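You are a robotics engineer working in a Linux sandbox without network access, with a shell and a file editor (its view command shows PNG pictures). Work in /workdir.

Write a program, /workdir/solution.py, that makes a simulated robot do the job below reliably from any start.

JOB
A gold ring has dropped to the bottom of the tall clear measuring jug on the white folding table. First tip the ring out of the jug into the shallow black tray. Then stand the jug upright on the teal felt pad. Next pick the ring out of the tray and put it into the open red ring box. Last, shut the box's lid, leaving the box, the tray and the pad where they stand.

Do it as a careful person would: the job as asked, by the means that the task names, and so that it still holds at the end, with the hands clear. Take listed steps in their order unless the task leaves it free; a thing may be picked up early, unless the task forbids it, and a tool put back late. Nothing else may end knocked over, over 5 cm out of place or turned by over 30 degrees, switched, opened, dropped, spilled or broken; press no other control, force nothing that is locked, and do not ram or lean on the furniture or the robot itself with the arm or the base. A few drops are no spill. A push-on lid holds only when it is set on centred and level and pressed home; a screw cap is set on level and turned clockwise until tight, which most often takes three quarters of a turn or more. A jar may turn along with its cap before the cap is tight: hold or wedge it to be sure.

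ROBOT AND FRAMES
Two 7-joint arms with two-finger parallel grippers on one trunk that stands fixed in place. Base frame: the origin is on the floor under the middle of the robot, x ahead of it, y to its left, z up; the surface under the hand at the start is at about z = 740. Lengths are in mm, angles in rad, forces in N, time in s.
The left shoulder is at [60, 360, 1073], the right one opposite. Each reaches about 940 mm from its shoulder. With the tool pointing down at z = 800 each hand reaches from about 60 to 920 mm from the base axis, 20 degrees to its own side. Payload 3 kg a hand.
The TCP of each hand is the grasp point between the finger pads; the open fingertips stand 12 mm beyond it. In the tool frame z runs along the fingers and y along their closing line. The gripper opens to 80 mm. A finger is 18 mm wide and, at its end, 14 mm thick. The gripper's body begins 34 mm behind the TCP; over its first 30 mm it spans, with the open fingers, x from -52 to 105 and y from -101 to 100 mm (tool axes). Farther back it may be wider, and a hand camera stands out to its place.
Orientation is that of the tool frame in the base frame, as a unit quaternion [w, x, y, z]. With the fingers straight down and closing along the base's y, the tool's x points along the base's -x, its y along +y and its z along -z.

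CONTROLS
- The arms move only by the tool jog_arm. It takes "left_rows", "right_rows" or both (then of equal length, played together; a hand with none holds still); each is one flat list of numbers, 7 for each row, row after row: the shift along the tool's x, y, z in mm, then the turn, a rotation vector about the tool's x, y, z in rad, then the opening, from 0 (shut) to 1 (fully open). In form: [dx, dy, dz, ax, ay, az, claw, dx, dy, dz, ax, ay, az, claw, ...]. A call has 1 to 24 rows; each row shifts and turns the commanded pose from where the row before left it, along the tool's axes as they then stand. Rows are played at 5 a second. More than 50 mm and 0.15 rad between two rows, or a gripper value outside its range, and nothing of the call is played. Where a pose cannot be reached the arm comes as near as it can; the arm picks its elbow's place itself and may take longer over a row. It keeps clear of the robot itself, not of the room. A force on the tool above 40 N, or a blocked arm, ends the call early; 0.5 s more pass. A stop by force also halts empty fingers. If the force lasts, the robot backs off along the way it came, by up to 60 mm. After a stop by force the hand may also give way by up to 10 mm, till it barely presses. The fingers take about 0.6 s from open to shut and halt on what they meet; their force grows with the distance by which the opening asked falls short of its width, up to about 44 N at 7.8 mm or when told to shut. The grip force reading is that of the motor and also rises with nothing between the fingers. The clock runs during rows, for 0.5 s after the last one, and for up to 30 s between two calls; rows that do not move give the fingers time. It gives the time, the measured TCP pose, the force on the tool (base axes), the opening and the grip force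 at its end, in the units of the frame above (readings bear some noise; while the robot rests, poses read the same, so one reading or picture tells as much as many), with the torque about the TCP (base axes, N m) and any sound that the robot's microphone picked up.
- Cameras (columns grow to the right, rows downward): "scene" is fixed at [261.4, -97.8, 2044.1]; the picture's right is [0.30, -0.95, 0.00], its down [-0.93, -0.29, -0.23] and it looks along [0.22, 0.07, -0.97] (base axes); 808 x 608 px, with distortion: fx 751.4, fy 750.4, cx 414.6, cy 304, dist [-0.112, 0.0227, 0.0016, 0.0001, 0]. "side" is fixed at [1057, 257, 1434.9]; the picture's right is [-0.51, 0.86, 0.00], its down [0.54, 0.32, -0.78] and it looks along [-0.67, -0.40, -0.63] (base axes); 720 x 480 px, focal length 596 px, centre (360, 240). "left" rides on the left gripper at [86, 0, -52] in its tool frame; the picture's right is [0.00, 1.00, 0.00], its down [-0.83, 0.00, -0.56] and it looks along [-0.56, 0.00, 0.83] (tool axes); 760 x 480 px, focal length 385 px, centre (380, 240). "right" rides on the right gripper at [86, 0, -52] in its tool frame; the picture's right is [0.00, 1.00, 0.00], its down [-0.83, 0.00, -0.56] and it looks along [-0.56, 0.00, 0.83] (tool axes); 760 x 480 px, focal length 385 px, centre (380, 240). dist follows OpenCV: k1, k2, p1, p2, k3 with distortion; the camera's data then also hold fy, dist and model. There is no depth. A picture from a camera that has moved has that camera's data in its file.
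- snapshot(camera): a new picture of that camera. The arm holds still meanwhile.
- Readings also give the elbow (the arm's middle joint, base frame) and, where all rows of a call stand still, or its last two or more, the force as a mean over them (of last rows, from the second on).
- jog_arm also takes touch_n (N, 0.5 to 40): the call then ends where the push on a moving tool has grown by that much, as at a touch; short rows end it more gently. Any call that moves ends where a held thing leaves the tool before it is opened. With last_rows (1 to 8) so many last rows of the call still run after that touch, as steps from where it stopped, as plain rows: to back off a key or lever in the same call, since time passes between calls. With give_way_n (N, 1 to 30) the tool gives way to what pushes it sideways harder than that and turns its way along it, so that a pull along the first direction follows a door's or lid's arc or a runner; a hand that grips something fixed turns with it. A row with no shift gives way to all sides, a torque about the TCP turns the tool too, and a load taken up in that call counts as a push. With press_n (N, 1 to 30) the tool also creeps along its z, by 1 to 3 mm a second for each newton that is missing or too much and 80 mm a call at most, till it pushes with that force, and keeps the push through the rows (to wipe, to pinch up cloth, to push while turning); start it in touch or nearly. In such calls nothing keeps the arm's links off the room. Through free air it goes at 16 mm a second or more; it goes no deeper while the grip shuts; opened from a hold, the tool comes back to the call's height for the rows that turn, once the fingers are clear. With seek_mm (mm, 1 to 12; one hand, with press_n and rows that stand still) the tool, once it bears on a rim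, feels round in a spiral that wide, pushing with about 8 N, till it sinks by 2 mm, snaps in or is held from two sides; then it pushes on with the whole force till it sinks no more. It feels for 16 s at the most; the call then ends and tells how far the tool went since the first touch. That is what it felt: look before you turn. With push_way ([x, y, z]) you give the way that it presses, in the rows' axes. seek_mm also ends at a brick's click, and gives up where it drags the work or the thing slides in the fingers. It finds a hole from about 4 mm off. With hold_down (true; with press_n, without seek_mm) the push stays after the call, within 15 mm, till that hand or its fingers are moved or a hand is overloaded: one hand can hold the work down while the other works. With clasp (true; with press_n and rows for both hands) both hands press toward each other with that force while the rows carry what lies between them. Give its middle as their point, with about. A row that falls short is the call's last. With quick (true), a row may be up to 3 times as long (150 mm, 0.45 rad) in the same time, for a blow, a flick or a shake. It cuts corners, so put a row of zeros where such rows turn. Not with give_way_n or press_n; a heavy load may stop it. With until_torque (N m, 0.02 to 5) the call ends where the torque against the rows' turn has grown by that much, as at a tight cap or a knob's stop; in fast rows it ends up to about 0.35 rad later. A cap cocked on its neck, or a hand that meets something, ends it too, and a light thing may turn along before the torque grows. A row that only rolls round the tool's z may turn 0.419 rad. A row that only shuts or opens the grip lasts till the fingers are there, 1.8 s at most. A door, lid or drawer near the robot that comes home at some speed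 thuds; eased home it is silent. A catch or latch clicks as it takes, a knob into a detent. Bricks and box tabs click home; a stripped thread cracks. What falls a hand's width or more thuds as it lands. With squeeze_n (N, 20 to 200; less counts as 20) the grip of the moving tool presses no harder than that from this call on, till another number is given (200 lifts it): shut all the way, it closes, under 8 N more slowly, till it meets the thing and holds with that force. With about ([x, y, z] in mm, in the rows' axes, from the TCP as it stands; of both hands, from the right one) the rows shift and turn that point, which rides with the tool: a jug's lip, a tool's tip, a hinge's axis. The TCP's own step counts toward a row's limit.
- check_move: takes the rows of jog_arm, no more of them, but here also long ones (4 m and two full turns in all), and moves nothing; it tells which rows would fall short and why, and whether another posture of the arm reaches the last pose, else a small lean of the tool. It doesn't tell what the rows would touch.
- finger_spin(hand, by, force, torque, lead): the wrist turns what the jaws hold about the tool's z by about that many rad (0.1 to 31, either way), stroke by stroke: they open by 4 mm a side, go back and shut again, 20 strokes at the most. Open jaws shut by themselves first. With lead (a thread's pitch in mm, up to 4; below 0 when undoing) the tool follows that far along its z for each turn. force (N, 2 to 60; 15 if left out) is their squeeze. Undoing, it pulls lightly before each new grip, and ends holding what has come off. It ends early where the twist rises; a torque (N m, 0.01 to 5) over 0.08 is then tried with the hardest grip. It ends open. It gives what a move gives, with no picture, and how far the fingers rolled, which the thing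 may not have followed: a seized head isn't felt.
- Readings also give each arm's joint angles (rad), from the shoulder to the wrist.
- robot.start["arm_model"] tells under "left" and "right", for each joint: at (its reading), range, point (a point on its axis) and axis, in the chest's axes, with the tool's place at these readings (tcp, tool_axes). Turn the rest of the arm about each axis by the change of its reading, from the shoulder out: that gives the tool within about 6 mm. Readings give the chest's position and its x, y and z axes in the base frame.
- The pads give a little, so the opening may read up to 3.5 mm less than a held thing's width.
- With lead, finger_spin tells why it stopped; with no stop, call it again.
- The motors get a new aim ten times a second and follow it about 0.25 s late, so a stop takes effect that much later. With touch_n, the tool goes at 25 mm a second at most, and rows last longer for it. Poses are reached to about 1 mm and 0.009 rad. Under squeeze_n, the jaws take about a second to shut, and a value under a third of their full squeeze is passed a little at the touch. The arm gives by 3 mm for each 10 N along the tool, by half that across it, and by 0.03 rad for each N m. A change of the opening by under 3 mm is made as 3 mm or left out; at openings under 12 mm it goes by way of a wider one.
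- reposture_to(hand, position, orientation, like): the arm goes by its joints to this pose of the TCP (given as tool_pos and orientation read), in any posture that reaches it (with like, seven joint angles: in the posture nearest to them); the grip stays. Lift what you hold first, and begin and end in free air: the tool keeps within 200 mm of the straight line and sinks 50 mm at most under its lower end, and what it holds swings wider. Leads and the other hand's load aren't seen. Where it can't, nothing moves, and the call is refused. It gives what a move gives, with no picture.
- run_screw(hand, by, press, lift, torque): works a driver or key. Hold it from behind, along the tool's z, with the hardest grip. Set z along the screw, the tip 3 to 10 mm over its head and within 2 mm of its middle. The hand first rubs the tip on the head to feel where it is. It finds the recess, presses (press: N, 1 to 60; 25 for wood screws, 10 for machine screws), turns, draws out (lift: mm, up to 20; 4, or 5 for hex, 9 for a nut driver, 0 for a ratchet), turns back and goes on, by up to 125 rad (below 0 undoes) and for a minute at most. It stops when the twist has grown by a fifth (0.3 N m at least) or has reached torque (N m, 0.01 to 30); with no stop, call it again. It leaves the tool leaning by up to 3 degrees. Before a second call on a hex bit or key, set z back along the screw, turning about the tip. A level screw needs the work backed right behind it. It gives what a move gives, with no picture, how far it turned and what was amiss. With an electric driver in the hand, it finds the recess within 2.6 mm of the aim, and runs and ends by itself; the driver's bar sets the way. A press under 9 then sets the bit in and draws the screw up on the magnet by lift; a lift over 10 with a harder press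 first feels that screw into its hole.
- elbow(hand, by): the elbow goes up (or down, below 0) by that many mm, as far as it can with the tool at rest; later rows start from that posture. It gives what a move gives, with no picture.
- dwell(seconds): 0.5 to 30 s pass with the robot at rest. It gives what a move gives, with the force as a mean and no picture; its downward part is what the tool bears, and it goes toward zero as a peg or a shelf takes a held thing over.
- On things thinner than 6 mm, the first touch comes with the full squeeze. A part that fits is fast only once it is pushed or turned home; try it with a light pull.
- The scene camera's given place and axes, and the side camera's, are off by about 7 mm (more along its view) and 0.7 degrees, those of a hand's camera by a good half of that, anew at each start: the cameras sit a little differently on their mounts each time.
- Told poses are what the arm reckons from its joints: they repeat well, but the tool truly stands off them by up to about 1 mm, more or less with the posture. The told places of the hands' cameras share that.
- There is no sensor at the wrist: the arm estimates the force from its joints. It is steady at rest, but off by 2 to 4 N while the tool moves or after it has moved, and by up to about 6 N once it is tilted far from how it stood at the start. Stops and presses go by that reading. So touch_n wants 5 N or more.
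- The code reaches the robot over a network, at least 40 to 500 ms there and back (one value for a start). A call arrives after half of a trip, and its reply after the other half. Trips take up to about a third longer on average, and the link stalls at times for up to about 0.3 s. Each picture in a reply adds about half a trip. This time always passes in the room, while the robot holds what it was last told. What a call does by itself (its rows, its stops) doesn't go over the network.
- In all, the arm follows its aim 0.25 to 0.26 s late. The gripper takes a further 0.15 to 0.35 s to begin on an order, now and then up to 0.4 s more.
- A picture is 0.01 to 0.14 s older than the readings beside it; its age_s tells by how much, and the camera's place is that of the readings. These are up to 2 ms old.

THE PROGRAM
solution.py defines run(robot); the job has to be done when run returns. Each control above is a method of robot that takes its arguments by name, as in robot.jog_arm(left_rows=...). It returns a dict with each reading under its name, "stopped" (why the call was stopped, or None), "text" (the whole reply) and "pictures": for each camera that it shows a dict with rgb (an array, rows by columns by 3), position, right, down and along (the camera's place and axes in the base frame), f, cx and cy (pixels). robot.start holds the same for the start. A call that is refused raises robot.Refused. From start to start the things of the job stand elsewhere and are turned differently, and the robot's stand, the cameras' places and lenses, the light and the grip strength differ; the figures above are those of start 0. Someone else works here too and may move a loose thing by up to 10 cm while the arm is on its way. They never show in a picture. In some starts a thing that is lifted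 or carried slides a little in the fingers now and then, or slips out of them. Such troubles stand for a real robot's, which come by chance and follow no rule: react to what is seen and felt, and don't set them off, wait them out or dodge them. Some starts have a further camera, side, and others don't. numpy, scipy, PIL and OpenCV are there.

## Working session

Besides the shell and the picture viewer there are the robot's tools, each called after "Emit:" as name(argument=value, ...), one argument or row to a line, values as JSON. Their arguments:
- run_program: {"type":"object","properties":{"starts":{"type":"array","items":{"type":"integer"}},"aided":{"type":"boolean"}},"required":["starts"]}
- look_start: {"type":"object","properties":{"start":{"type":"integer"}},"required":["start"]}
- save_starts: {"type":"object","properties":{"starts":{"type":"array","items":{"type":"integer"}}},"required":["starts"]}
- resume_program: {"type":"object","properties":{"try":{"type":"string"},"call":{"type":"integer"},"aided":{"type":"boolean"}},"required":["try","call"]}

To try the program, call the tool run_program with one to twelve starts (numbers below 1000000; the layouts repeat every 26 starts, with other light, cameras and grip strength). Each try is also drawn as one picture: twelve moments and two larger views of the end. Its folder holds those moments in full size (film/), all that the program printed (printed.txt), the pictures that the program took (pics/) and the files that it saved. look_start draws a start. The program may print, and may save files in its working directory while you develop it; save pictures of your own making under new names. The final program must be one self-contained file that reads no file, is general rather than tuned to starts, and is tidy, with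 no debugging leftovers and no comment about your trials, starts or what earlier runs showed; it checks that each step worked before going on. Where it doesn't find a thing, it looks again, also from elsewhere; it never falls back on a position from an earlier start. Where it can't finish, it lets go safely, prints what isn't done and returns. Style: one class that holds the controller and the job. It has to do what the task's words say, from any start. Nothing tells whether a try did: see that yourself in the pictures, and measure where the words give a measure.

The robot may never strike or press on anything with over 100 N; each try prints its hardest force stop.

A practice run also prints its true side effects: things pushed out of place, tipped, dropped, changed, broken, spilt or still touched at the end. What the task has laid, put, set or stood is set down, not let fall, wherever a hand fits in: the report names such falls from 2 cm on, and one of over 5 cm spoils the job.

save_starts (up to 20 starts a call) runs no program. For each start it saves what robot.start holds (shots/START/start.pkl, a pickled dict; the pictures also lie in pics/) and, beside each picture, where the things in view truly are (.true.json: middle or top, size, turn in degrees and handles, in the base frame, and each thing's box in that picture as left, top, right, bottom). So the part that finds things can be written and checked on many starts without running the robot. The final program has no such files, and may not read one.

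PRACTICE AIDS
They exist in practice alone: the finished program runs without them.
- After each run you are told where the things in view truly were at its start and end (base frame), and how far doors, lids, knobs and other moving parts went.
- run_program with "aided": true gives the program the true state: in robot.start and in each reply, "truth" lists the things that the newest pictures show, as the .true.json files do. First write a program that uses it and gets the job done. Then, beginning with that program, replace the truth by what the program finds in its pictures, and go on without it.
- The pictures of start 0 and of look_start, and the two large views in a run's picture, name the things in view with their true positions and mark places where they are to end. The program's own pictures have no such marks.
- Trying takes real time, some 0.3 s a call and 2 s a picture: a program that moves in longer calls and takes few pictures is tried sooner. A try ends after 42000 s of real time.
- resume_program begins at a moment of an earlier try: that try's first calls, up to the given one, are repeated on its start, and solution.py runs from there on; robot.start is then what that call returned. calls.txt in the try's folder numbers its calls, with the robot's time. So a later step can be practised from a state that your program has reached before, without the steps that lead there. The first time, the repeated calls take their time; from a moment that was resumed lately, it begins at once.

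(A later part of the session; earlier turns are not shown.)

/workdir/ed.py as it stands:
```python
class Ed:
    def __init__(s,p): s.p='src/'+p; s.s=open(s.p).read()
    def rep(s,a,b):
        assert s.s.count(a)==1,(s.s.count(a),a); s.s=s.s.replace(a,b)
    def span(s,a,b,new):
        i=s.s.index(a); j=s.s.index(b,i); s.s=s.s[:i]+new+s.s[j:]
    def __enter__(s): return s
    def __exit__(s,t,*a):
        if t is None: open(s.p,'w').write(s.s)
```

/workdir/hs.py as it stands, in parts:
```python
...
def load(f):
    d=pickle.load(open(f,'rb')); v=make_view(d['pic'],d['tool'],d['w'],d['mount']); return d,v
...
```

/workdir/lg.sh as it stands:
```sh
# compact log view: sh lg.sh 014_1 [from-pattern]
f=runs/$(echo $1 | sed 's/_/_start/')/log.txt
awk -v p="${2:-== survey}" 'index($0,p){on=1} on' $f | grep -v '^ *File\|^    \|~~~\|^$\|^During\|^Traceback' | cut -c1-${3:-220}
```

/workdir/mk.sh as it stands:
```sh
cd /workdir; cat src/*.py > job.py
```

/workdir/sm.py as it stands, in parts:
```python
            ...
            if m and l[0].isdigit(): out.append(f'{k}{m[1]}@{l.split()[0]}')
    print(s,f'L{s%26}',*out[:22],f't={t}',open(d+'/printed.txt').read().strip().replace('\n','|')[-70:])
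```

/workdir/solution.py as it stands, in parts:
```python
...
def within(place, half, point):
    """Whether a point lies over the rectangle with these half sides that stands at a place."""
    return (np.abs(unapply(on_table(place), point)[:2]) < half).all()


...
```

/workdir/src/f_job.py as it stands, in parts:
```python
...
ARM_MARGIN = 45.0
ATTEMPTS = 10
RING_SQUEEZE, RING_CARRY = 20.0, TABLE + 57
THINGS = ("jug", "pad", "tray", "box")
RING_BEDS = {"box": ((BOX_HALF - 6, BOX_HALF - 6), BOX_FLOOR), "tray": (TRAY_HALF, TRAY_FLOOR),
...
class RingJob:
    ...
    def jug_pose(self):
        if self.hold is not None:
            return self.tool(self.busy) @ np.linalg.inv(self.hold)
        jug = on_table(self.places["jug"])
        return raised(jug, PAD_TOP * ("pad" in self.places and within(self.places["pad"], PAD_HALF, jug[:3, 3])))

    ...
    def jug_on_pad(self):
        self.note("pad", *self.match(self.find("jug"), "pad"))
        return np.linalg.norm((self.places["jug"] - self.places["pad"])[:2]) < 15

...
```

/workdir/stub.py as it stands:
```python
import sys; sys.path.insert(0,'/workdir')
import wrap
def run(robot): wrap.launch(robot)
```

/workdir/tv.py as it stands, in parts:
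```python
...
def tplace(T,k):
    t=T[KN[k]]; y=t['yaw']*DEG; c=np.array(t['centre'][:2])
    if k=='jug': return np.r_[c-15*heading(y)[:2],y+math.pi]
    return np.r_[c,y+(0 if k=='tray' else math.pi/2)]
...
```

Emit:
run_program(
  starts=[112,113,114,115],
)

```text
start 112: the program ran to its end; ended at 275 s after 133 calls; force stops 0; side effects: none; picture: runs/028_start112/film.png
truly, at the start (base frame, mm): measuring jug middle [630.0, 115.0, 800.0], turned -90.0 degrees; parts tray middle [546.0, -197.0, 752.0], turned 168.0 degrees; felt sleeve middle [495.0, 100.0, 743.0], turned -90.0 degrees; ring middle [627.0, 130.0, 748.0], turned -90.0 degrees; ring box middle [823.0, 42.0, 754.0], turned -118.0 degrees; ring box lid middle [863.0, 21.0, 798.0], turned to 100.0 degrees (shut 0.0, open 100.0); polishing cloth middle [755.0, -413.0, 741.0], its own corners [[683.0, -213.0, 741.0], [700.0, -610.0, 742.0], [818.0, -611.0, 741.0], [801.0, -214.0, 741.0]], 100% lying open; round bag middle [880.0, -286.0, 829.0], turned -80.0 degrees; suede bag middle [906.0, -141.0, 879.0], turned -150.0 degrees
truly, at the end (base frame, mm): measuring jug middle [504.0, 92.0, 806.0], turned -30.0 degrees; parts tray middle [546.0, -197.0, 752.0], turned 168.0 degrees; felt sleeve middle [495.0, 100.0, 743.0], turned -90.0 degrees; ring middle [822.0, 41.0, 755.0], turned -149.0 degrees; ring box middle [822.0, 42.0, 754.0], turned -118.0 degrees; ring box lid middle [822.0, 42.0, 777.0], turned to -0.0 degrees (shut 0.0, open 100.0)
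truly, parts that move: ring box lid turns from 0 (shut) to 100 (open) degrees: 100 at the start, -0 to 100 on the way, -0 at the end; powder compact lid turns from 0 (shut) to 115 (open) degrees: -0 at the start, -0 to -0 on the way, -0 at the end; tall chest top right drawer slides from 0 (shut) to 281 (open) mm: 0 at the start, 0 to 0 on the way, 0 at the end; tall chest second right drawer slides from 0 (shut) to 281 (open) mm: 0 at the start, 0 to 0 on the way, 0 at the end
The job is done.

start 113: the program ran to its end; ended at 427 s after 174 calls; force stops 0; side effects: none; picture: runs/028_start113/film.png
truly, at the start (base frame, mm): measuring jug middle [630.0, 65.0, 800.0], turned -90.0 degrees; parts tray middle [511.0, -247.0, 752.0], turned -118.0 degrees; felt sleeve middle [495.0, 50.0, 743.0], turned -90.0 degrees; ring middle [627.0, 80.0, 748.0], turned -90.0 degrees; ring box middle [692.0, -114.0, 754.0], turned 67.0 degrees; ring box lid middle [650.0, -97.0, 798.0], turned to 100.0 degrees (shut 0.0, open 100.0); open wax tin middle [820.0, 115.0, 747.0], turned -90.0 degrees; polishing cloth middle [755.0, -463.0, 741.0], its own corners [[683.0, -263.0, 741.0], [700.0, -660.0, 742.0], [819.0, -661.0, 741.0], [801.0, -264.0, 741.0]], 100% lying open; round bag middle [880.0, -335.0, 829.0], turned -80.0 degrees; suede bag middle [906.0, -191.0, 879.0], turned -150.0 degrees
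truly, at the end (base frame, mm): measuring jug middle [492.0, 56.0, 806.0], turned 105.0 degrees; parts tray middle [511.0, -247.0, 752.0], turned -118.0 degrees; felt sleeve middle [495.0, 50.0, 743.0], turned -90.0 degrees; ring middle [699.0, -118.0, 755.0], turned -142.0 degrees; ring box middle [692.0, -114.0, 754.0], turned 67.0 degrees; ring box lid middle [693.0, -114.0, 777.0], turned to -0.0 degrees (shut 0.0, open 100.0)
truly, parts that move: ring box lid turns from 0 (shut) to 100 (open) degrees: 100 at the start, -0 to 100 on the way, -0 at the end; powder compact lid turns from 0 (shut) to 115 (open) degrees: -0 at the start, -0 to -0 on the way, -0 at the end
The job is done.

start 114: the program ran to its end; ended at 260 s after 122 calls; force stops 0; side effects: none; picture: runs/028_start114/film.png
truly, at the start (base frame, mm): measuring jug middle [630.0, 115.0, 800.0], turned -90.0 degrees; parts tray middle [529.0, -109.0, 752.0], turned 175.0 degrees; felt sleeve middle [495.0, 100.0, 743.0], turned -90.0 degrees; ring middle [627.0, 130.0, 748.0], turned -90.0 degrees; ring box middle [760.0, 30.0, 754.0], turned 96.0 degrees; ring box lid middle [715.0, 25.0, 798.0], turned to 100.0 degrees (shut 0.0, open 100.0); suede bag middle [906.0, -141.0, 879.0], turned -150.0 degrees; round bag middle [880.0, -286.0, 829.0], turned -80.0 degrees
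truly, at the end (base frame, mm): measuring jug middle [502.0, 88.0, 806.0], turned -45.0 degrees; parts tray middle [529.0, -109.0, 752.0], turned 175.0 degrees; felt sleeve middle [495.0, 100.0, 743.0], turned -90.0 degrees; ring middle [760.0, 30.0, 756.0], turned -93.0 degrees; ring box middle [760.0, 30.0, 754.0], turned 96.0 degrees; ring box lid middle [760.0, 30.0, 777.0], turned to -0.0 degrees (shut 0.0, open 100.0)
truly, parts that move: ring box lid turns from 0 (shut) to 100 (open) degrees: 100 at the start, -0 to 100 on the way, -0 at the end; powder compact lid turns from 0 (shut) to 115 (open) degrees: -0 at the start, -0 to -0 on the way, -0 at the end; tall chest second right drawer slides from 0 (shut) to 281 (open) mm: 0 at the start, 0 to 0 on the way, 0 at the end
The job is done.

start 115: the program ran to its end; ended at 249 s after 123 calls; force stops 0; side effects: none; picture: runs/028_start115/film.png
truly, at the start (base frame, mm): measuring jug middle [680.0, 115.0, 800.0], turned -90.0 degrees; parts tray middle [590.0, -212.0, 752.0], turned 129.0 degrees; felt sleeve middle [545.0, 57.0, 743.0], turned -4.0 degrees; ring middle [677.0, 130.0, 748.0], turned -90.0 degrees; ring box middle [773.0, -160.0, 754.0], turned 75.0 degrees; ring box lid middle [729.0, -149.0, 798.0], turned to 100.0 degrees (shut 0.0, open 100.0); open wax tin middle [870.0, 165.0, 747.0], turned -90.0 degrees; foundation bottle cap middle [950.0, 5.0, 828.0], turned -90.0 degrees
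truly, at the end (base frame, mm): measuring jug middle [545.0, 57.0, 806.0], turned -90.0 degrees; parts tray middle [590.0, -212.0, 752.0], turned 129.0 degrees; felt sleeve middle [544.0, 59.0, 743.0], turned -4.0 degrees; ring middle [774.0, -161.0, 755.0], turned -15.0 degrees; ring box middle [772.0, -160.0, 754.0], turned 75.0 degrees; ring box lid middle [772.0, -160.0, 777.0], turned to -0.0 degrees (shut 0.0, open 100.0)
truly, parts that move: ring box lid turns from 0 (shut) to 100 (open) degrees: 100 at the start, -0 to 100 on the way, -0 at the end; powder compact lid turns from 0 (shut) to 115 (open) degrees: -0 at the start, -0 to -0 on the way, -0 at the end
The job is done.
```

```bash
cd /workdir; head -c 900 runs/028_start113/calls.txt; echo; echo ...; grep -n -i "stop\|left the\|thud\|refus" runs/028_start113/calls.txt runs/028_start115/calls.txt | cut -c1-260 | head -30
```

```text
1 1.4 s jog_arm
2 4.2 s reposture_to
3 5.5 s jog_arm
4 7.4 s reposture_to
5 8.8 s dwell
6 9.2 s snapshot
7 11.3 s reposture_to
8 12.7 s dwell
9 13.1 s snapshot
10 15.6 s reposture_to
11 16.9 s dwell
12 17.3 s snapshot
13 21.9 s reposture_to
14 25.1 s reposture_to
15 26.5 s dwell
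16 26.9 s snapshot
17 29.0 s reposture_to
18 30.4 s dwell
19 30.8 s snapshot
20 32.6 s reposture_to
21 34.0 s dwell
22 34.4 s snapshot
23 36.6 s reposture_to
24 38.0 s dwell
25 38.4 s snapshot
26 40.7 s reposture_to
27 42.1 s dwell
28 42.5 s snapshot
29 45.0 s reposture_to
30 46.4 s dwell
31 46.8 s snapshot
32 68.7 s jog_arm
33 71.9 s reposture_to
34 77.1 s reposture_to
35 78.4 s dwell
36 78.8 s snapshot
37 83.4 s reposture_to
38 87.9 s jog_arm
39 89.8 s jog_arm
40 90.8 s check_move
41 96.5 s jog_arm
42 102.0 s jog_arm
43 103.4 s dwell
44 103.8 s snapshot
45 109.2 s reposture_to
46 111.5 s jog_arm
47 112.8 s dwel
...
```

View /workdir/runs/028_start113/film.png

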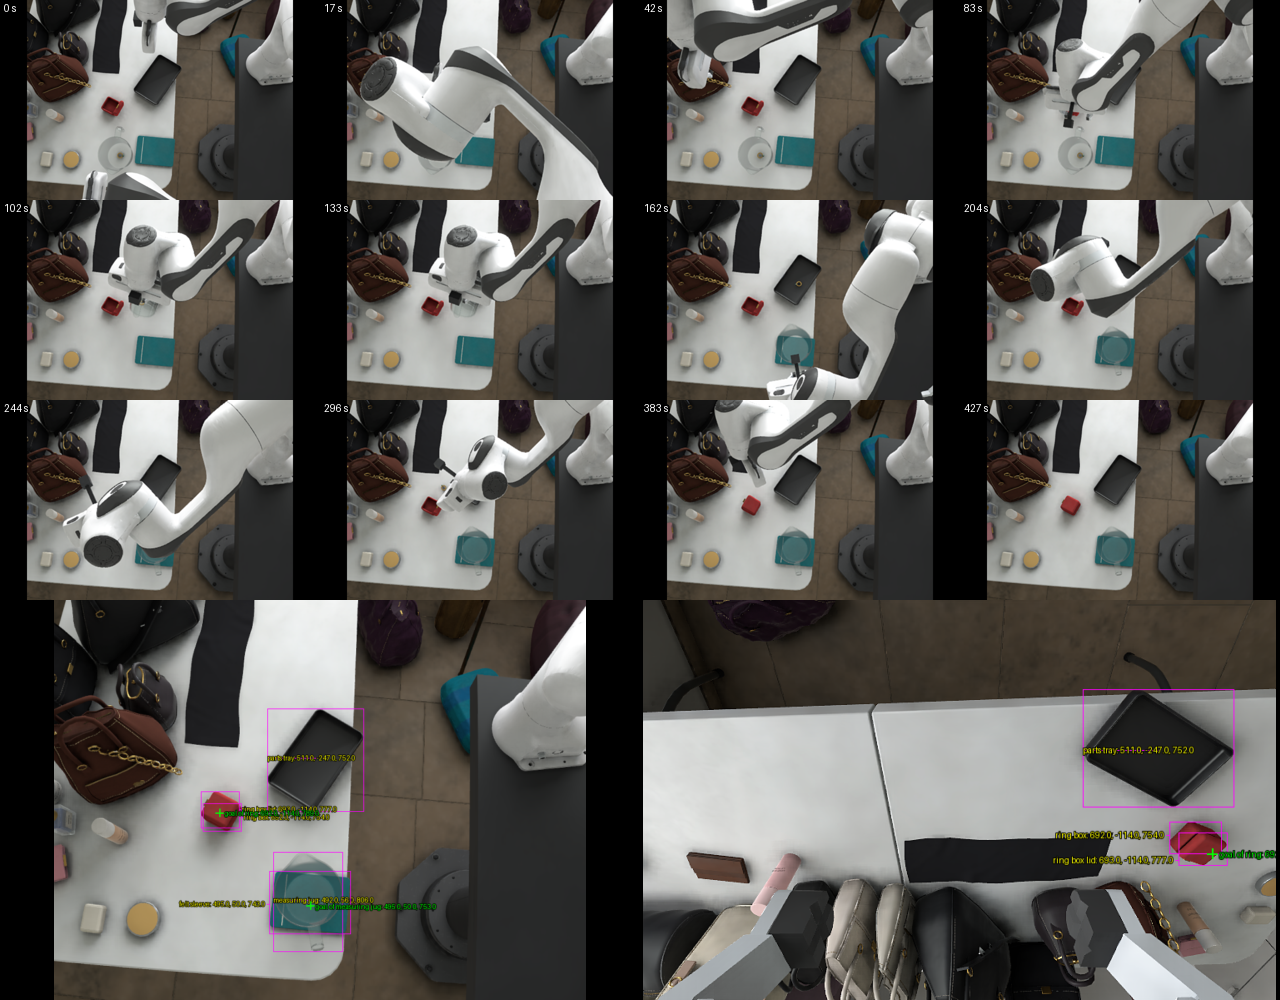

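```bash
cd /workdir && grep -l "left the tool" runs/*/log.txt | sed 's/.*start//;s/\/.*//' | sort -n | uniq | tr '\n' ' '; cp stub.py solution.py; python3 - <<'E'
s=open('sm.py').read()
s=s.replace("    print(s,f'L{s%26}'","""    try:
        import tv; f=max(glob.glob(d+'/s*.pkl'),key=lambda f:int(f.split('/s')[-1][:-4])); J,T=pickle.load(open(f,'rb')); out.append('off%.0f'%np.linalg.norm((tv.tplace(T,'jug')-tv.tplace(T,'pad'))[:2]))
    except Exception as e: pass
    print(s,f'L{s%26}'""",1)
open('sm.py','w').write(s)
E
```

```text
43 46 47 50 52 109 
```

Emit:
run_program(
  starts=[113,115,43,109],
  aided=true,
)

```text
start 113: the program ran to its end; ended at 353 s after 152 calls; force stops 0; side effects: none; picture: runs/029_start113/film.png
truly, at the start (base frame, mm): measuring jug middle [630.0, 65.0, 800.0], turned -90.0 degrees; parts tray middle [511.0, -247.0, 752.0], turned -118.0 degrees; felt sleeve middle [495.0, 50.0, 743.0], turned -90.0 degrees; ring middle [627.0, 80.0, 748.0], turned -90.0 degrees; ring box middle [692.0, -114.0, 754.0], turned 67.0 degrees; ring box lid middle [650.0, -97.0, 798.0], turned to 100.0 degrees (shut 0.0, open 100.0); open wax tin middle [820.0, 115.0, 747.0], turned -90.0 degrees; polishing cloth middle [755.0, -463.0, 741.0], its own corners [[683.0, -263.0, 741.0], [700.0, -660.0, 742.0], [819.0, -661.0, 741.0], [801.0, -264.0, 741.0]], 100% lying open; round bag middle [880.0, -335.0, 829.0], turned -80.0 degrees; suede bag middle [906.0, -191.0, 879.0], turned -150.0 degrees
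truly, at the end (base frame, mm): measuring jug middle [491.0, 55.0, 806.0], turned 120.0 degrees; parts tray middle [511.0, -247.0, 752.0], turned -118.0 degrees; felt sleeve middle [495.0, 50.0, 743.0], turned -90.0 degrees; ring middle [700.0, -114.0, 756.0], turned 96.0 degrees; ring box middle [693.0, -114.0, 754.0], turned 67.0 degrees; ring box lid middle [693.0, -114.0, 777.0], turned to -0.0 degrees (shut 0.0, open 100.0)
truly, parts that move: ring box lid turns from 0 (shut) to 100 (open) degrees: 100 at the start, -0 to 100 on the way, -0 at the end; powder compact lid turns from 0 (shut) to 115 (open) degrees: -0 at the start, -0 to -0 on the way, -0 at the end
The job is done.

start 115: the program ran to its end; ended at 260 s after 130 calls; force stops 0; side effects: none; picture: runs/029_start115/film.png
truly, at the start (base frame, mm): measuring jug middle [680.0, 115.0, 800.0], turned -90.0 degrees; parts tray middle [590.0, -212.0, 752.0], turned 129.0 degrees; felt sleeve middle [545.0, 57.0, 743.0], turned -4.0 degrees; ring middle [677.0, 130.0, 748.0], turned -90.0 degrees; ring box middle [773.0, -160.0, 754.0], turned 75.0 degrees; ring box lid middle [729.0, -149.0, 798.0], turned to 100.0 degrees (shut 0.0, open 100.0); open wax tin middle [870.0, 165.0, 747.0], turned -90.0 degrees; foundation bottle cap middle [950.0, 5.0, 828.0], turned -90.0 degrees
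truly, at the end (base frame, mm): measuring jug middle [546.0, 41.0, 806.0], turned -90.0 degrees; parts tray middle [590.0, -212.0, 752.0], turned 129.0 degrees; felt sleeve middle [545.0, 57.0, 743.0], turned -4.0 degrees; ring middle [770.0, -160.0, 755.0], turned 105.0 degrees; ring box middle [770.0, -159.0, 754.0], turned 76.0 degrees; ring box lid middle [770.0, -159.0, 777.0], turned to -0.0 degrees (shut 0.0, open 100.0)
truly, parts that move: ring box lid turns from 0 (shut) to 100 (open) degrees: 100 at the start, -0 to 100 on the way, -0 at the end; powder compact lid turns from 0 (shut) to 115 (open) degrees: -0 at the start, -0 to -0 on the way, -0 at the end
The job is done.

start 43: the program ran to its end; ended at 269 s after 126 calls; force stops 0; side effects: none; picture: runs/029_start43/film.png
truly, at the start (base frame, mm): measuring jug middle [630.0, 65.0, 800.0], turned -90.0 degrees; parts tray middle [556.0, -303.0, 752.0], turned -89.0 degrees; felt sleeve middle [495.0, 50.0, 743.0], turned -90.0 degrees; ring middle [627.0, 80.0, 748.0], turned -90.0 degrees; ring box middle [716.0, -160.0, 754.0], turned 3.0 degrees; ring box lid middle [713.0, -115.0, 798.0], turned to 100.0 degrees (shut 0.0, open 100.0); open wax tin middle [820.0, 115.0, 747.0], turned -90.0 degrees
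truly, at the end (base frame, mm): measuring jug middle [491.0, 35.0, 806.0], turned -90.0 degrees; parts tray middle [556.0, -303.0, 752.0], turned -89.0 degrees; felt sleeve middle [495.0, 50.0, 743.0], turned -90.0 degrees; ring middle [717.0, -158.0, 756.0], turned 165.0 degrees; ring box middle [714.0, -159.0, 754.0], turned 4.0 degrees; ring box lid middle [714.0, -160.0, 777.0], turned to -0.0 degrees (shut 0.0, open 100.0)
truly, parts that move: ring box lid turns from 0 (shut) to 100 (open) degrees: 100 at the start, -0 to 100 on the way, -0 at the end; powder compact lid turns from 0 (shut) to 115 (open) degrees: -0 at the start, -0 to -0 on the way, -0 at the end; tall chest top right drawer slides from 0 (shut) to 281 (open) mm: 0 at the start, 0 to 0 on the way, 0 at the end; tall chest second right drawer slides from 0 (shut) to 281 (open) mm: 0 at the start, 0 to 0 on the way, 0 at the end
The job is done.

start 109: the program ran to its end; ended at 276 s after 124 calls; force stops 0; side effects: none; picture: runs/029_start109/film.png
truly, at the start (base frame, mm): measuring jug middle [580.0, 65.0, 800.0], turned -90.0 degrees; parts tray middle [466.0, -252.0, 752.0], turned 72.0 degrees; felt sleeve middle [445.0, 50.0, 743.0], turned -90.0 degrees; ring middle [577.0, 80.0, 748.0], turned -90.0 degrees; ring box middle [664.0, -216.0, 754.0], turned -73.0 degrees; ring box lid middle [707.0, -203.0, 798.0], turned to 100.0 degrees (shut 0.0, open 100.0); open wax tin middle [770.0, 115.0, 747.0], turned -90.0 degrees; foundation bottle cap middle [850.0, -45.0, 828.0], turned -90.0 degrees; foundation bottle middle [850.0, -45.0, 787.0], turned -90.0 degrees; wax sponge middle [870.0, 125.0, 753.0]; round bag middle [830.0, -335.0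, 829.0], turned -80.0 degrees; polishing cloth middle [705.0, -463.0, 741.0], its own corners [[633.0, -263.0, 741.0], [650.0, -660.0, 742.0], [769.0, -661.0, 741.0], [751.0, -264.0, 741.0]], 100% lying open; suede bag middle [856.0, -191.0, 879.0], turned -150.0 degrees
truly, at the end (base frame, mm): measuring jug middle [443.0, 38.0, 806.0], turned -89.0 degrees; parts tray middle [466.0, -252.0, 752.0], turned 72.0 degrees; felt sleeve middle [445.0, 50.0, 743.0], turned -90.0 degrees; ring middle [660.0, -219.0, 755.0], turned 136.0 degrees; ring box middle [665.0, -217.0, 754.0], turned -72.0 degrees; ring box lid middle [664.0, -217.0, 777.0], turned to -0.0 degrees (shut 0.0, open 100.0)
truly, parts that move: ring box lid turns from 0 (shut) to 100 (open) degrees: 100 at the start, -0 to 100 on the way, -0 at the end; powder compact lid turns from 0 (shut) to 115 (open) degrees: -0 at the start, -0 to -0 on the way, -0 at the end; tall chest top right drawer slides from 0 (shut) to 281 (open) mm: 0 at the start, 0 to 0 on the way, 0 at the end; tall chest second right drawer slides from 0 (shut) to 281 (open) mm: 0 at the start, 0 to 0 on the way, 0 at the end
The job is done.
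```

```bash
cd /workdir; python3 sm.py 029; sh lg.sh 029_113 "== take_jug" 165 | grep -v "rep l\|jog l" | sed -n 1,75p
```

```text
43 L17 ring(-5,-5) slid6 stand_jug:False@58 L L off4 t=269 The job is done.
109 L5 ring(-6,-16) L L off4 t=276 The job is done.
113 L9 ring(-19,-28) slid4 stand_jug:False@78 slid6 stand_jug:False@82 L L off9 t=353 The job is done.
115 L11 ring(-42,5)UP tilt10 box_ring:False@79 L L off1 t=260 The job is done.
   == take_jug True t=112 cpu=22 call=54
   plan tip the jug over the tray: right #69 gap 30 score 68
56 118s jog r [566.7, -119.2, 919.7] w 22.0 Fz -3.0 jug[517, -74, 857, -29, 25] ring[501, -74, 792, -28, 25]
57 123s jog r [551.4, -98.8, 963.3] w 22.0 Fz -2.3 jug[546, -122, 875, 76, 45] ring[566, -124, 805, 84, 45]
62 dwell ring[564, -124, 804, 79, 45]
   v18 tray 0.78 err [2.8, -1.0, -0.1]
66 145s jog r [523.9, -201.5, 932.4] w 22.0 Fz -0.5 jug[536, -160, 851, 99, 88] ring[556, -115, 797, -27, 94]
67 150s jog r [500.1, -287.9, 899.0] w 22.0 Fz -1.3 jug[522, -211, 854, -107, 121] ring[531, -275, 748, 101, 0]
68 154s jog r [550.1, -99.0, 963.0] w 22.0 Fz -0.9 jug[545, -122, 874, 76, 45]
   v19 tray 0.74 err [2.8, -1.0, -0.1]
   v19 rings [(0.92, 'F', [-0.9, -2.7, 0.0])]
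   == empty_jug True t=163 cpu=24 call=72
   plan set the jug down: right #38 gap 42 score 69
76 177s jog r [469.8, 137.5, 905.6] w 22.0 Fz -0.4 jug[490, 62, 856, 105, 3]
   v20 SLID 4
   == stand_jug False t=178 cpu=25 call=78
   plan set the jug down: right #40 gap 49 score 72
80 182s jog r [448.4, 128.7, 906.2] w 22.0 Fz -1.4 jug[487, 62, 854, 120, 4]
   v21 SLID 6
   == stand_jug False t=183 cpu=25 call=82
   plan set the jug down: right #40 gap 34 score 72
84 186s jog r [447.5, 129.5, 907.0] w 22.0 Fz -1.8 jug[489, 58, 864, 120, 2]
   v23 pad 0.72 err [1.0, -1.0, 0.0]
93 208s jog r [448.2, 128.8, 871.6] w 22.0 Fz -0.8 jug[490, 58, 828, 120, 2]
94 211s jog r [448.7, 129.5, 849.6] w 22.0 Fz -0.3 jug[489, 57, 807, 119, 2] STOP stopped in row 8 (right hand): the force on the tool changed by as much as was aske
95 212s jog r [448.7, 129.4, 849.7] w 22.0 Fz -1.4 STOP stopped in row 2 (right hand): the force on the tool changed by as much as was asked; the 
96 214s jog r [448.6, 128.5, 850.0] w 59.8 Fz -0.6 jug[491, 55, 806, 120, 0]
97 215s jog r [425.3, 168.1, 902.1] w 59.8 Fz 0.0
98 217s jog r [420.2, 161.2, 920.6] w 59.8 Fz -1.2
99 219s rep r [452.4, 123.3, 1078.8] w 59.8 Fz -0.5
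   v24 jug 0.64 err [0.3, 0.9, -0.3]
   v24 pad 0.69 err [-0.2, 1.6, 0.0]
   == stand_jug True t=220 cpu=27 call=101
102 224s rep r [559.5, -169.5, 1028.6] w 59.8 Fz 0.2
   v25 tray 0.78 err [1.6, 3.0, 0.4]
   v25 rings [(0.93, 'F', [-2.1, 0.8, 0.0])]
   plan pick up the ring: right #70 gap 27 score 111 q [0.2, 0.3, -0.0, 2.5, -0.0, 0.4, 0.5]
105 236s jog r [559.4, -169.0, 1028.5] w 42.0 Fz 0.3
106 239s rep r [528.8, -274.4, 813.7] w 42.0 Fz 0.9
   v26 rings [(0.91, 'F', [-4.1, -0.2, 0.0])]
109 243s jog r [527.0, -274.9, 783.6] w 42.0 Fz 0.4
110 245s jog r [526.5, -275.5, 757.7] w 42.0 Fz 1.5
111 247s jog r [526.5, -275.6, 757.8] w 19.9 Fz 1.6 ring[531, -276, 748, 103, 0]
112 249s jog r [527.5, -275.6, 797.4] w 19.9 Fz -1.5 ring[532, -276, 787, 102, 1]
   == take_ring True t=249 cpu=37 call=112
   plan bring the ring to the box: right #1209 gap 12 score 47 q [0.3, 0.8, 0.0, 1.4, 0.1, 1.0, 0.6]
   plan bring the ring to the box: right #0 gap 12 score 46
114 264s jog r [717.9, -123.3, 831.4] w 19.9 Fz 0.1 ring[721, -123, 821, 97, 10]
   lid 100 v27 box 0.69 err [0.2, 0.6, 0.6]
117 268s jog r [699.7, -117.1, 801.6] w 19.9 Fz 1.1 ring[703, -117, 791, 97, 10]
118 270s jog r [697.4, -114.9, 782.7] w 19.9 Fz 1.1 ring[700, -115, 772, 97, 10]
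119 271s jog r [697.3, -115.0, 782.4] w 24.8 Fz 1.5 ring[699, -114, 756, 97, 0]
120 273s jog r [718.6, -124.8, 832.3] w 24.8 Fz -1.3
121 276s jog r [718.0, -124.7, 859.8] w 24.8 Fz 0.3
122 278s rep r [692.2, -194.4, 988.6] w 24.8 Fz -0.4
   v28 box 0.83 err [-0.6, -1.2, 0.1]
   v28 rings [(0.91, 'F', [-3.3, -0.9, 0.0])]
   == box_ring True t=280 cpu=50 call=124
   plan shut the lid: right #225 gap 31 score 68 q [0.4, 0.5, -0.0, 1.9, 0.0, 0.8, 1.6]
125 287s jog r [692.9, -193.6, 988.6] w 0.0 Fz -0.5
126 289s rep r [641.1, -93.8, 888.1] w 0.0 Fz -0.1
   lid 100 v29 box 0.74 err [-0.6, -0.4, 0.1]
129 294s jog r [640.2, -93.9, 853.8] w 0.0 Fz 1.4
130 299s jog r [708.6, -121.9, 827.5] w 0.0 Fz 1.0 lid[684, -111, 792, 31, 0]
131 300s jog r [708.8, -122.0, 887.6] w 0.0 Fz -2.1
132 303s jog r [708.8, -122.1, 887.6] w 80.1 Fz -1.9
133 308s rep r [653.7, -181.9, 990.4] w 80.1 Fz -1.6
   lid 20 v30 box 0.71 err [-1.4, 1.4, 3.4]
   lid 30 v30 box 0.84 err [-0.2, 0.0, 1.7]
   lid 40 v30 box 0.75 err [1.0, -1.8, -2.2]
   == push_lid False t=309 cpu=57 call=135
   plan shut the lid: right #225 gap 46 score 72 q [0.4, 0.6, -0.0, 1.8, -0.0, 0.8, 1.6]
136 316s jog r [653.8, -181.9, 990.2] w 0.0 Fz -1.4
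137 321s rep r [671.1, -106.0, 871.2] w 0.0 Fz 2.1
   lid 30 v31 box 0.76 err [-0.6, -0.4, 0.1]
```

```bash
cd /workdir && cat > p1.py <<'E'
from ed import Ed
with Ed('f_job.py') as e:
    e.rep('''        return np.linalg.norm((self.places["jug"] - self.places["pad"])[:2]) < 15''','''        return within(self.places["pad"], PAD_PLAY, self.jug_pose()[:3, 3])''')
    e.rep('''ATTEMPTS = 10
''','''ATTEMPTS = 10
PAD_PLAY = (15.0, 11.0)
''')
E
python3 p1.py && sh mk.sh && cat solution.py
```

```text
import sys; sys.path.insert(0,'/workdir')
import wrap
def run(robot): wrap.launch(robot)
```

Emit:
run_program(
  starts=[200,201,202,203,204,205,206,207,220,221,222,224],
  aided=true,
)

```text
start 200: the program ran to its end; ended at 250 s after 123 calls; force stops 0; side effects: none; picture: runs/030_start200/film.png
truly, at the start (base frame, mm): measuring jug middle [630.0, 165.0, 800.0], turned -90.0 degrees; parts tray middle [531.0, -112.0, 752.0], turned 22.0 degrees; felt sleeve middle [495.0, 150.0, 743.0], turned -90.0 degrees; ring middle [627.0, 180.0, 748.0], turned -90.0 degrees; ring box middle [699.0, -43.0, 754.0], turned -94.0 degrees; ring box lid middle [744.0, -46.0, 798.0], turned to 100.0 degrees (shut 0.0, open 100.0); open wax tin middle [820.0, 215.0, 747.0], turned -90.0 degrees; polishing cloth middle [755.0, -363.0, 741.0], its own corners [[683.0, -163.0, 741.0], [700.0, -560.0, 742.0], [818.0, -561.0, 741.0], [801.0, -164.0, 741.0]], 100% lying open; foundation bottle cap middle [900.0, 55.0, 828.0], turned -90.0 degrees
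truly, at the end (base frame, mm): measuring jug middle [490.0, 137.0, 806.0], turned -105.0 degrees; parts tray middle [531.0, -112.0, 752.0], turned 22.0 degrees; felt sleeve middle [495.0, 150.0, 743.0], turned -90.0 degrees; ring middle [695.0, -43.0, 755.0], turned 55.0 degrees; ring box middle [698.0, -44.0, 754.0], turned -94.0 degrees; ring box lid middle [698.0, -44.0, 777.0], turned to -0.0 degrees (shut 0.0, open 100.0)
truly, parts that move: ring box lid turns from 0 (shut) to 100 (open) degrees: 100 at the start, -0 to 100 on the way, -0 at the end; powder compact lid turns from 0 (shut) to 115 (open) degrees: -0 at the start, -0 to -0 on the way, -0 at the end
The job is done.

start 201: the program ran to its end; ended at 308 s after 153 calls; force stops 0; side effects: ring box was pushed out of place; picture: runs/030_start201/film.png
truly, at the start (base frame, mm): measuring jug middle [580.0, 165.0, 800.0], turned -90.0 degrees; parts tray middle [531.0, -278.0, 752.0], turned 84.0 degrees; felt sleeve middle [445.0, 150.0, 743.0], turned -90.0 degrees; ring middle [577.0, 180.0, 748.0], turned -90.0 degrees; ring box middle [510.0, -35.0, 754.0], turned 146.0 degrees; ring box lid middle [485.0, -73.0, 798.0], turned to 100.0 degrees (shut 0.0, open 100.0); polishing cloth middle [705.0, -363.0, 741.0], its own corners [[633.0, -163.0, 741.0], [650.0, -560.0, 742.0], [769.0, -561.0, 741.0], [751.0, -164.0, 741.0]], 100% lying open; round bag middle [830.0, -235.0, 829.0], turned -80.0 degrees; suede bag middle [856.0, -91.0, 879.0], turned -150.0 degrees; open wax tin middle [770.0, 215.0, 747.0], turned -90.0 degrees
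truly, at the end (base frame, mm): measuring jug middle [440.0, 143.0, 806.0], turned -105.0 degrees; parts tray middle [531.0, -278.0, 752.0], turned 84.0 degrees; felt sleeve middle [445.0, 150.0, 743.0], turned -90.0 degrees; ring middle [502.0, 15.0, 755.0], turned 62.0 degrees; ring box middle [504.0, 11.0, 754.0], turned 106.0 degrees; ring box lid middle [504.0, 11.0, 777.0], turned to -0.0 degrees (shut 0.0, open 100.0)
truly, parts that move: ring box lid turns from 0 (shut) to 100 (open) degrees: 100 at the start, -0 to 100 on the way, -0 at the end; powder compact lid turns from 0 (shut) to 115 (open) degrees: -0 at the start, -0 to -0 on the way, -0 at the end
The job is done.

start 202: the program ran to its end; ended at 299 s after 155 calls; force stops 0; side effects: none; picture: runs/030_start202/film.png
truly, at the start (base frame, mm): measuring jug middle [680.0, 115.0, 800.0], turned -90.0 degrees; parts tray middle [580.0, -311.0, 752.0], turned 88.0 degrees; felt sleeve middle [545.0, 100.0, 743.0], turned -90.0 degrees; ring middle [677.0, 130.0, 748.0], turned -90.0 degrees; ring box middle [814.0, 55.0, 754.0], turned 135.0 degrees; ring box lid middle [782.0, 23.0, 798.0], turned to 100.0 degrees (shut 0.0, open 100.0)
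truly, at the end (base frame, mm): measuring jug middle [546.0, 87.0, 806.0], turned -90.0 degrees; parts tray middle [580.0, -311.0, 752.0], turned 88.0 degrees; felt sleeve middle [545.0, 100.0, 743.0], turned -90.0 degrees; ring middle [808.0, 46.0, 755.0], turned -3.0 degrees; ring box middle [811.0, 56.0, 754.0], turned 134.0 degrees; ring box lid middle [812.0, 56.0, 777.0], turned to -0.0 degrees (shut 0.0, open 100.0)
truly, parts that move: ring box lid turns from 0 (shut) to 100 (open) degrees: 100 at the start, -0 to 100 on the way, -0 at the end; powder compact lid turns from 0 (shut) to 115 (open) degrees: -0 at the start, -0 to -0 on the way, -0 at the end; tall chest top right drawer slides from 0 (shut) to 281 (open) mm: 0 at the start, 0 to 0 on the way, 0 at the end
The job is done.

start 203: the program ran to its end; ended at 253 s after 130 calls; force stops 0; side effects: none; picture: runs/030_start203/film.png
truly, at the start (base frame, mm): measuring jug middle [630.0, 165.0, 800.0], turned -90.0 degrees; parts tray middle [544.0, -55.0, 752.0], turned 138.0 degrees; felt sleeve middle [495.0, 150.0, 743.0], turned -90.0 degrees; ring middle [627.0, 180.0, 748.0], turned -90.0 degrees; ring box middle [803.0, 108.0, 754.0], turned -20.0 degrees; ring box lid middle [819.0, 150.0, 798.0], turned to 100.0 degrees (shut 0.0, open 100.0)
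truly, at the end (base frame, mm): measuring jug middle [503.0, 141.0, 806.0], turned -45.0 degrees; parts tray middle [544.0, -55.0, 752.0], turned 138.0 degrees; felt sleeve middle [495.0, 150.0, 743.0], turned -90.0 degrees; ring middle [809.0, 108.0, 755.0], turned -59.0 degrees; ring box middle [804.0, 109.0, 754.0], turned -20.0 degrees; ring box lid middle [804.0, 109.0, 777.0], turned to -0.0 degrees (shut 0.0, open 100.0)
truly, parts that move: ring box lid turns from 0 (shut) to 100 (open) degrees: 100 at the start, -0 to 100 on the way, -0 at the end; powder compact lid turns from 0 (shut) to 115 (open) degrees: -0 at the start, -0 to -0 on the way, -0 at the end
The job is done.

start 204: the program ran to its end; ended at 254 s after 122 calls; force stops 0; side effects: none; picture: runs/030_start204/film.png
truly, at the start (base frame, mm): measuring jug middle [580.0, 165.0, 800.0], turned -90.0 degrees; parts tray middle [506.0, -93.0, 752.0], turned 125.0 degrees; felt sleeve middle [445.0, 150.0, 743.0], turned -90.0 degrees; ring middle [577.0, 180.0, 748.0], turned -90.0 degrees; ring box middle [673.0, 10.0, 754.0], turned -142.0 degrees; ring box lid middle [701.0, -26.0, 798.0], turned to 100.0 degrees (shut 0.0, open 100.0); open wax tin middle [770.0, 215.0, 747.0], turned -90.0 degrees; foundation bottle cap middle [850.0, 55.0, 828.0], turned -90.0 degrees; wax sponge middle [870.0, 225.0, 753.0]; suede bag middle [856.0, -91.0, 879.0], turned -150.0 degrees
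truly, at the end (base frame, mm): measuring jug middle [457.0, 130.0, 806.0], turned -60.0 degrees; parts tray middle [506.0, -93.0, 752.0], turned 125.0 degrees; felt sleeve middle [445.0, 150.0, 743.0], turned -90.0 degrees; ring middle [675.0, 8.0, 755.0], turned -34.0 degrees; ring box middle [673.0, 9.0, 754.0], turned -142.0 degrees; ring box lid middle [673.0, 9.0, 777.0], turned to -0.0 degrees (shut 0.0, open 100.0)
truly, parts that move: ring box lid turns from 0 (shut) to 100 (open) degrees: 100 at the start, -0 to 100 on the way, -0 at the end; powder compact lid turns from 0 (shut) to 115 (open) degrees: -0 at the start, -0 to -0 on the way, -0 at the end
The job is done.

start 205: the program ran to its end; ended at 228 s after 122 calls; force stops 0; side effects: none; picture: runs/030_start205/film.png
truly, at the start (base frame, mm): measuring jug middle [680.0, 115.0, 800.0], turned -90.0 degrees; parts tray middle [599.0, -164.0, 752.0], turned 53.0 degrees; felt sleeve middle [545.0, 100.0, 743.0], turned -90.0 degrees; ring middle [677.0, 130.0, 748.0], turned -90.0 degrees; ring box middle [819.0, 74.0, 754.0], turned -51.0 degrees; ring box lid middle [854.0, 102.0, 798.0], turned to 100.0 degrees (shut 0.0, open 100.0); polishing cloth middle [805.0, -413.0, 741.0], its own corners [[733.0, -214.0, 741.0], [750.0, -610.0, 742.0], [868.0, -611.0, 741.0], [851.0, -214.0, 741.0]], 100% lying open; round bag middle [930.0, -286.0, 829.0], turned -80.0 degrees; suede bag middle [956.0, -141.0, 879.0], turned -150.0 degrees
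truly, at the end (base frame, mm): measuring jug middle [543.0, 85.0, 806.0], turned -104.0 degrees; parts tray middle [599.0, -164.0, 752.0], turned 53.0 degrees; felt sleeve middle [545.0, 100.0, 743.0], turned -90.0 degrees; ring middle [818.0, 78.0, 755.0], turned -19.0 degrees; ring box middle [818.0, 76.0, 754.0], turned -51.0 degrees; ring box lid middle [817.0, 76.0, 777.0], turned to -0.0 degrees (shut 0.0, open 100.0)
truly, parts that move: ring box lid turns from 0 (shut) to 100 (open) degrees: 100 at the start, -0 to 100 on the way, -0 at the end; powder compact lid turns from 0 (shut) to 115 (open) degrees: -0 at the start, -0 to -0 on the way, -0 at the end; tall chest top right drawer slides from 0 (shut) to 281 (open) mm: 0 at the start, 0 to 0 on the way, 0 at the end
The job is done.

start 206: the program ran to its end; ended at 304 s after 123 calls; force stops 0; side effects: none; picture: runs/030_start206/film.png
truly, at the start (base frame, mm): measuring jug middle [630.0, 115.0, 800.0], turned -90.0 degrees; parts tray middle [544.0, -111.0, 752.0], turned -60.0 degrees; felt sleeve middle [495.0, 100.0, 743.0], turned -90.0 degrees; ring middle [627.0, 130.0, 748.0], turned -90.0 degrees; ring box middle [712.0, -95.0, 754.0], turned 178.0 degrees; ring box lid middle [710.0, -140.0, 798.0], turned to 100.0 degrees (shut 0.0, open 100.0); open wax tin middle [820.0, 165.0, 747.0], turned -90.0 degrees; polishing cloth middle [755.0, -413.0, 741.0], its own corners [[683.0, -213.0, 741.0], [700.0, -610.0, 742.0], [818.0, -611.0, 741.0], [801.0, -214.0, 741.0]], 100% lying open; foundation bottle cap middle [900.0, 5.0, 828.0], turned -90.0 degrees; wax sponge middle [920.0, 175.0, 753.0]
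truly, at the end (base frame, mm): measuring jug middle [496.0, 85.0, 806.0], turned -74.0 degrees; parts tray middle [544.0, -111.0, 752.0], turned -60.0 degrees; felt sleeve middle [495.0, 100.0, 743.0], turned -90.0 degrees; ring middle [708.0, -95.0, 756.0], turned 21.0 degrees; ring box middle [707.0, -96.0, 754.0], turned 177.0 degrees; ring box lid middle [707.0, -95.0, 777.0], turned to -0.0 degrees (shut 0.0, open 100.0)
truly, parts that move: ring box lid turns from 0 (shut) to 100 (open) degrees: 100 at the start, -0 to 100 on the way, -0 at the end; powder compact lid turns from 0 (shut) to 115 (open) degrees: -0 at the start, -0 to -0 on the way, -0 at the end; tall chest top right drawer slides from 0 (shut) to 281 (open) mm: 0 at the start, 0 to 0 on the way, 0 at the end; tall chest second right drawer slides from 0 (shut) to 281 (open) mm: 0 at the start, 0 to 0 on the way, 0 at the end
The job is done.

start 207: the program ran to its end; ended at 278 s after 129 calls; force stops 0; side effects: none; picture: runs/030_start207/film.png
truly, at the start (base frame, mm): measuring jug middle [630.0, 165.0, 800.0], turned -90.0 degrees; parts tray middle [533.0, -59.0, 752.0], turned 122.0 degrees; felt sleeve middle [498.0, 176.0, 743.0], turned -180.0 degrees; ring middle [627.0, 180.0, 748.0], turned -90.0 degrees; ring box middle [701.0, -122.0, 754.0], turned -73.0 degrees; ring box lid middle [744.0, -109.0, 798.0], turned to 100.0 degrees (shut 0.0, open 100.0); polishing cloth middle [755.0, -363.0, 741.0], its own corners [[683.0, -163.0, 741.0], [700.0, -560.0, 742.0], [819.0, -561.0, 741.0], [801.0, -164.0, 741.0]], 100% lying open; round bag middle [880.0, -235.0, 829.0], turned -80.0 degrees; suede bag middle [906.0, -91.0, 879.0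], turned -150.0 degrees; open wax tin middle [820.0, 215.0, 747.0], turned -90.0 degrees; dome bag middle [945.0, -439.0, 908.0], turned -148.0 degrees
truly, at the end (base frame, mm): measuring jug middle [505.0, 166.0, 806.0], turned -60.0 degrees; parts tray middle [533.0, -59.0, 752.0], turned 122.0 degrees; felt sleeve middle [498.0, 176.0, 743.0], turned -180.0 degrees; ring middle [698.0, -125.0, 755.0], turned 111.0 degrees; ring box middle [703.0, -122.0, 754.0], turned -73.0 degrees; ring box lid middle [703.0, -122.0, 777.0], turned to -0.0 degrees (shut 0.0, open 100.0)
truly, parts that move: ring box lid turns from 0 (shut) to 100 (open) degrees: 100 at the start, -0 to 100 on the way, -0 at the end; powder compact lid turns from 0 (shut) to 115 (open) degrees: -0 at the start, -0 to -0 on the way, -0 at the end
The job is done.

start 220: the program ran to its end; ended at 254 s after 123 calls; force stops 0; side effects: none; picture: runs/030_start220/film.png
truly, at the start (base frame, mm): measuring jug middle [580.0, 115.0, 800.0], turned -90.0 degrees; parts tray middle [454.0, -215.0, 752.0], turned 80.0 degrees; felt sleeve middle [432.0, 136.0, 743.0], turned -16.0 degrees; ring middle [577.0, 130.0, 748.0], turned -90.0 degrees; ring box middle [699.0, 21.0, 754.0], turned -166.0 degrees; ring box lid middle [710.0, -23.0, 798.0], turned to 100.0 degrees (shut 0.0, open 100.0); suede bag middle [856.0, -141.0, 879.0], turned -150.0 degrees; round bag middle [830.0, -286.0, 829.0], turned -80.0 degrees; polishing cloth middle [705.0, -413.0, 741.0], its own corners [[633.0, -213.0, 741.0], [650.0, -610.0, 742.0], [768.0, -611.0, 741.0], [751.0, -214.0, 741.0]], 100% lying open; foundation bottle cap middle [850.0, 5.0, 828.0], turned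 -90.0 degrees; foundation bottle middle [850.0, 5.0, 787.0], turned -90.0 degrees
truly, at the end (base frame, mm): measuring jug middle [430.0, 121.0, 806.0], turned -89.0 degrees; parts tray middle [454.0, -215.0, 752.0], turned 80.0 degrees; felt sleeve middle [432.0, 136.0, 743.0], turned -16.0 degrees; ring middle [704.0, 26.0, 755.0], turned -20.0 degrees; ring box middle [708.0, 22.0, 754.0], turned -170.0 degrees; ring box lid middle [708.0, 22.0, 777.0], turned to -0.0 degrees (shut 0.0, open 100.0)
truly, parts that move: ring box lid turns from 0 (shut) to 100 (open) degrees: 100 at the start, -0 to 100 on the way, -0 at the end; powder compact lid turns from 0 (shut) to 115 (open) degrees: -0 at the start, -0 to -0 on the way, -0 at the end; tall chest second right drawer slides from 0 (shut) to 281 (open) mm: 0 at the start, 0 to 0 on the way, 0 at the end
The job is done.

start 221: the program ran to its end; ended at 240 s after 121 calls; force stops 0; side effects: none; picture: runs/030_start221/film.png
truly, at the start (base frame, mm): measuring jug middle [630.0, 65.0, 800.0], turned -90.0 degrees; parts tray middle [551.0, -292.0, 752.0], turned 81.0 degrees; felt sleeve middle [495.0, 50.0, 743.0], turned -90.0 degrees; ring middle [627.0, 80.0, 748.0], turned -90.0 degrees; ring box middle [802.0, 23.0, 754.0], turned -69.0 degrees; ring box lid middle [844.0, 39.0, 798.0], turned to 100.0 degrees (shut 0.0, open 100.0)
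truly, at the end (base frame, mm): measuring jug middle [491.0, 35.0, 806.0], turned -105.0 degrees; parts tray middle [551.0, -292.0, 752.0], turned 81.0 degrees; felt sleeve middle [495.0, 50.0, 743.0], turned -90.0 degrees; ring middle [798.0, 26.0, 756.0], turned -85.0 degrees; ring box middle [800.0, 30.0, 754.0], turned -71.0 degrees; ring box lid middle [799.0, 30.0, 777.0], turned to -0.0 degrees (shut 0.0, open 100.0)
truly, parts that move: ring box lid turns from 0 (shut) to 100 (open) degrees: 100 at the start, -0 to 100 on the way, -0 at the end; powder compact lid turns from 0 (shut) to 115 (open) degrees: -0 at the start, -0 to -0 on the way, -0 at the end; tall chest top right drawer slides from 0 (shut) to 281 (open) mm: 0 at the start, 0 to 0 on the way, 0 at the end; tall chest second right drawer slides from 0 (shut) to 281 (open) mm: 0 at the start, 0 to 0 on the way, 0 at the end
The job is done.

start 222: the program ran to its end; ended at 240 s after 124 calls; force stops 0; side effects: none; picture: runs/030_start222/film.png
truly, at the start (base frame, mm): measuring jug middle [630.0, 115.0, 800.0], turned -90.0 degrees; parts tray middle [559.0, -199.0, 752.0], turned 145.0 degrees; felt sleeve middle [495.0, 100.0, 743.0], turned -90.0 degrees; ring middle [627.0, 130.0, 748.0], turned -90.0 degrees; ring box middle [815.0, 30.0, 754.0], turned 6.0 degrees; ring box lid middle [810.0, 75.0, 798.0], turned to 100.0 degrees (shut 0.0, open 100.0)
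truly, at the end (base frame, mm): measuring jug middle [502.0, 91.0, 806.0], turned -45.0 degrees; parts tray middle [559.0, -199.0, 752.0], turned 145.0 degrees; felt sleeve middle [495.0, 100.0, 743.0], turned -90.0 degrees; ring middle [815.0, 31.0, 756.0], turned -144.0 degrees; ring box middle [815.0, 33.0, 754.0], turned 6.0 degrees; ring box lid middle [815.0, 32.0, 777.0], turned to -0.0 degrees (shut 0.0, open 100.0)
truly, parts that move: ring box lid turns from 0 (shut) to 100 (open) degrees: 100 at the start, -0 to 100 on the way, -0 at the end; powder compact lid turns from 0 (shut) to 115 (open) degrees: -0 at the start, -0 to -0 on the way, -0 at the end; tall chest top right drawer slides from 0 (shut) to 281 (open) mm: 0 at the start, 0 to 0 on the way, 0 at the end; tall chest second right drawer slides from 0 (shut) to 281 (open) mm: 0 at the start, 0 to 0 on the way, 0 at the end
The job is done.

start 224: the program ran to its end; ended at 263 s after 129 calls; force stops 0; side effects: none; picture: runs/030_start224/film.png
truly, at the start (base frame, mm): measuring jug middle [430.0, 115.0, 800.0], turned -90.0 degrees; parts tray middle [314.0, -87.0, 752.0], turned 160.0 degrees; felt sleeve middle [286.0, 127.0, 743.0], turned 12.0 degrees; ring middle [427.0, 130.0, 748.0], turned -90.0 degrees; ring box middle [703.0, 79.0, 754.0], turned 88.0 degrees; ring box lid middle [658.0, 80.0, 798.0], turned to 100.0 degrees (shut 0.0, open 100.0); suede bag middle [706.0, -141.0, 879.0], turned -150.0 degrees; foundation bottle cap middle [700.0, 5.0, 828.0], turned -90.0 degrees; round bag middle [680.0, -286.0, 829.0], turned -80.0 degrees; foundation bottle middle [700.0, 5.0, 787.0], turned -90.0 degrees; perfume bottle cap middle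 [820.0, -12.0, 827.0], turned -80.0 degrees; perfume bottle middle [820.0, -12.0, 785.0], turned -80.0 degrees; open wax tin middle [620.0, 165.0, 747.0], turned -90.0 degrees; polishing cloth middle [555.0, -413.0, 741.0], its own corners [[483.0, -213.0, 741.0], [500.0, -610.0, 742.0], [618.0, -611.0, 741.0], [601.0, -214.0, 741.0]], 100% lying open; cream pot cap middle [880.0, -75.0, 782.0], turned -90.0 degrees; felt bag middle [885.0, -316.0, 862.0], turned -90.0 degrees
truly, at the end (base frame, mm): measuring jug middle [295.0, 121.0, 806.0], turned -30.0 degrees; parts tray middle [314.0, -87.0, 752.0], turned 160.0 degrees; felt sleeve middle [286.0, 127.0, 743.0], turned 12.0 degrees; ring middle [699.0, 75.0, 755.0], turned -74.0 degrees; ring box middle [700.0, 80.0, 754.0], turned 88.0 degrees; ring box lid middle [700.0, 80.0, 777.0], turned to -0.0 degrees (shut 0.0, open 100.0); leather lotion bottle cap middle [550.0, -840.0, 843.0], turned -90.0 degrees
truly, parts that move: ring box lid turns from 0 (shut) to 100 (open) degrees: 100 at the start, -0 to 100 on the way, -0 at the end; powder compact lid turns from 0 (shut) to 115 (open) degrees: -0 at the start, -0 to -0 on the way, -0 at the end
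The job is done.
```

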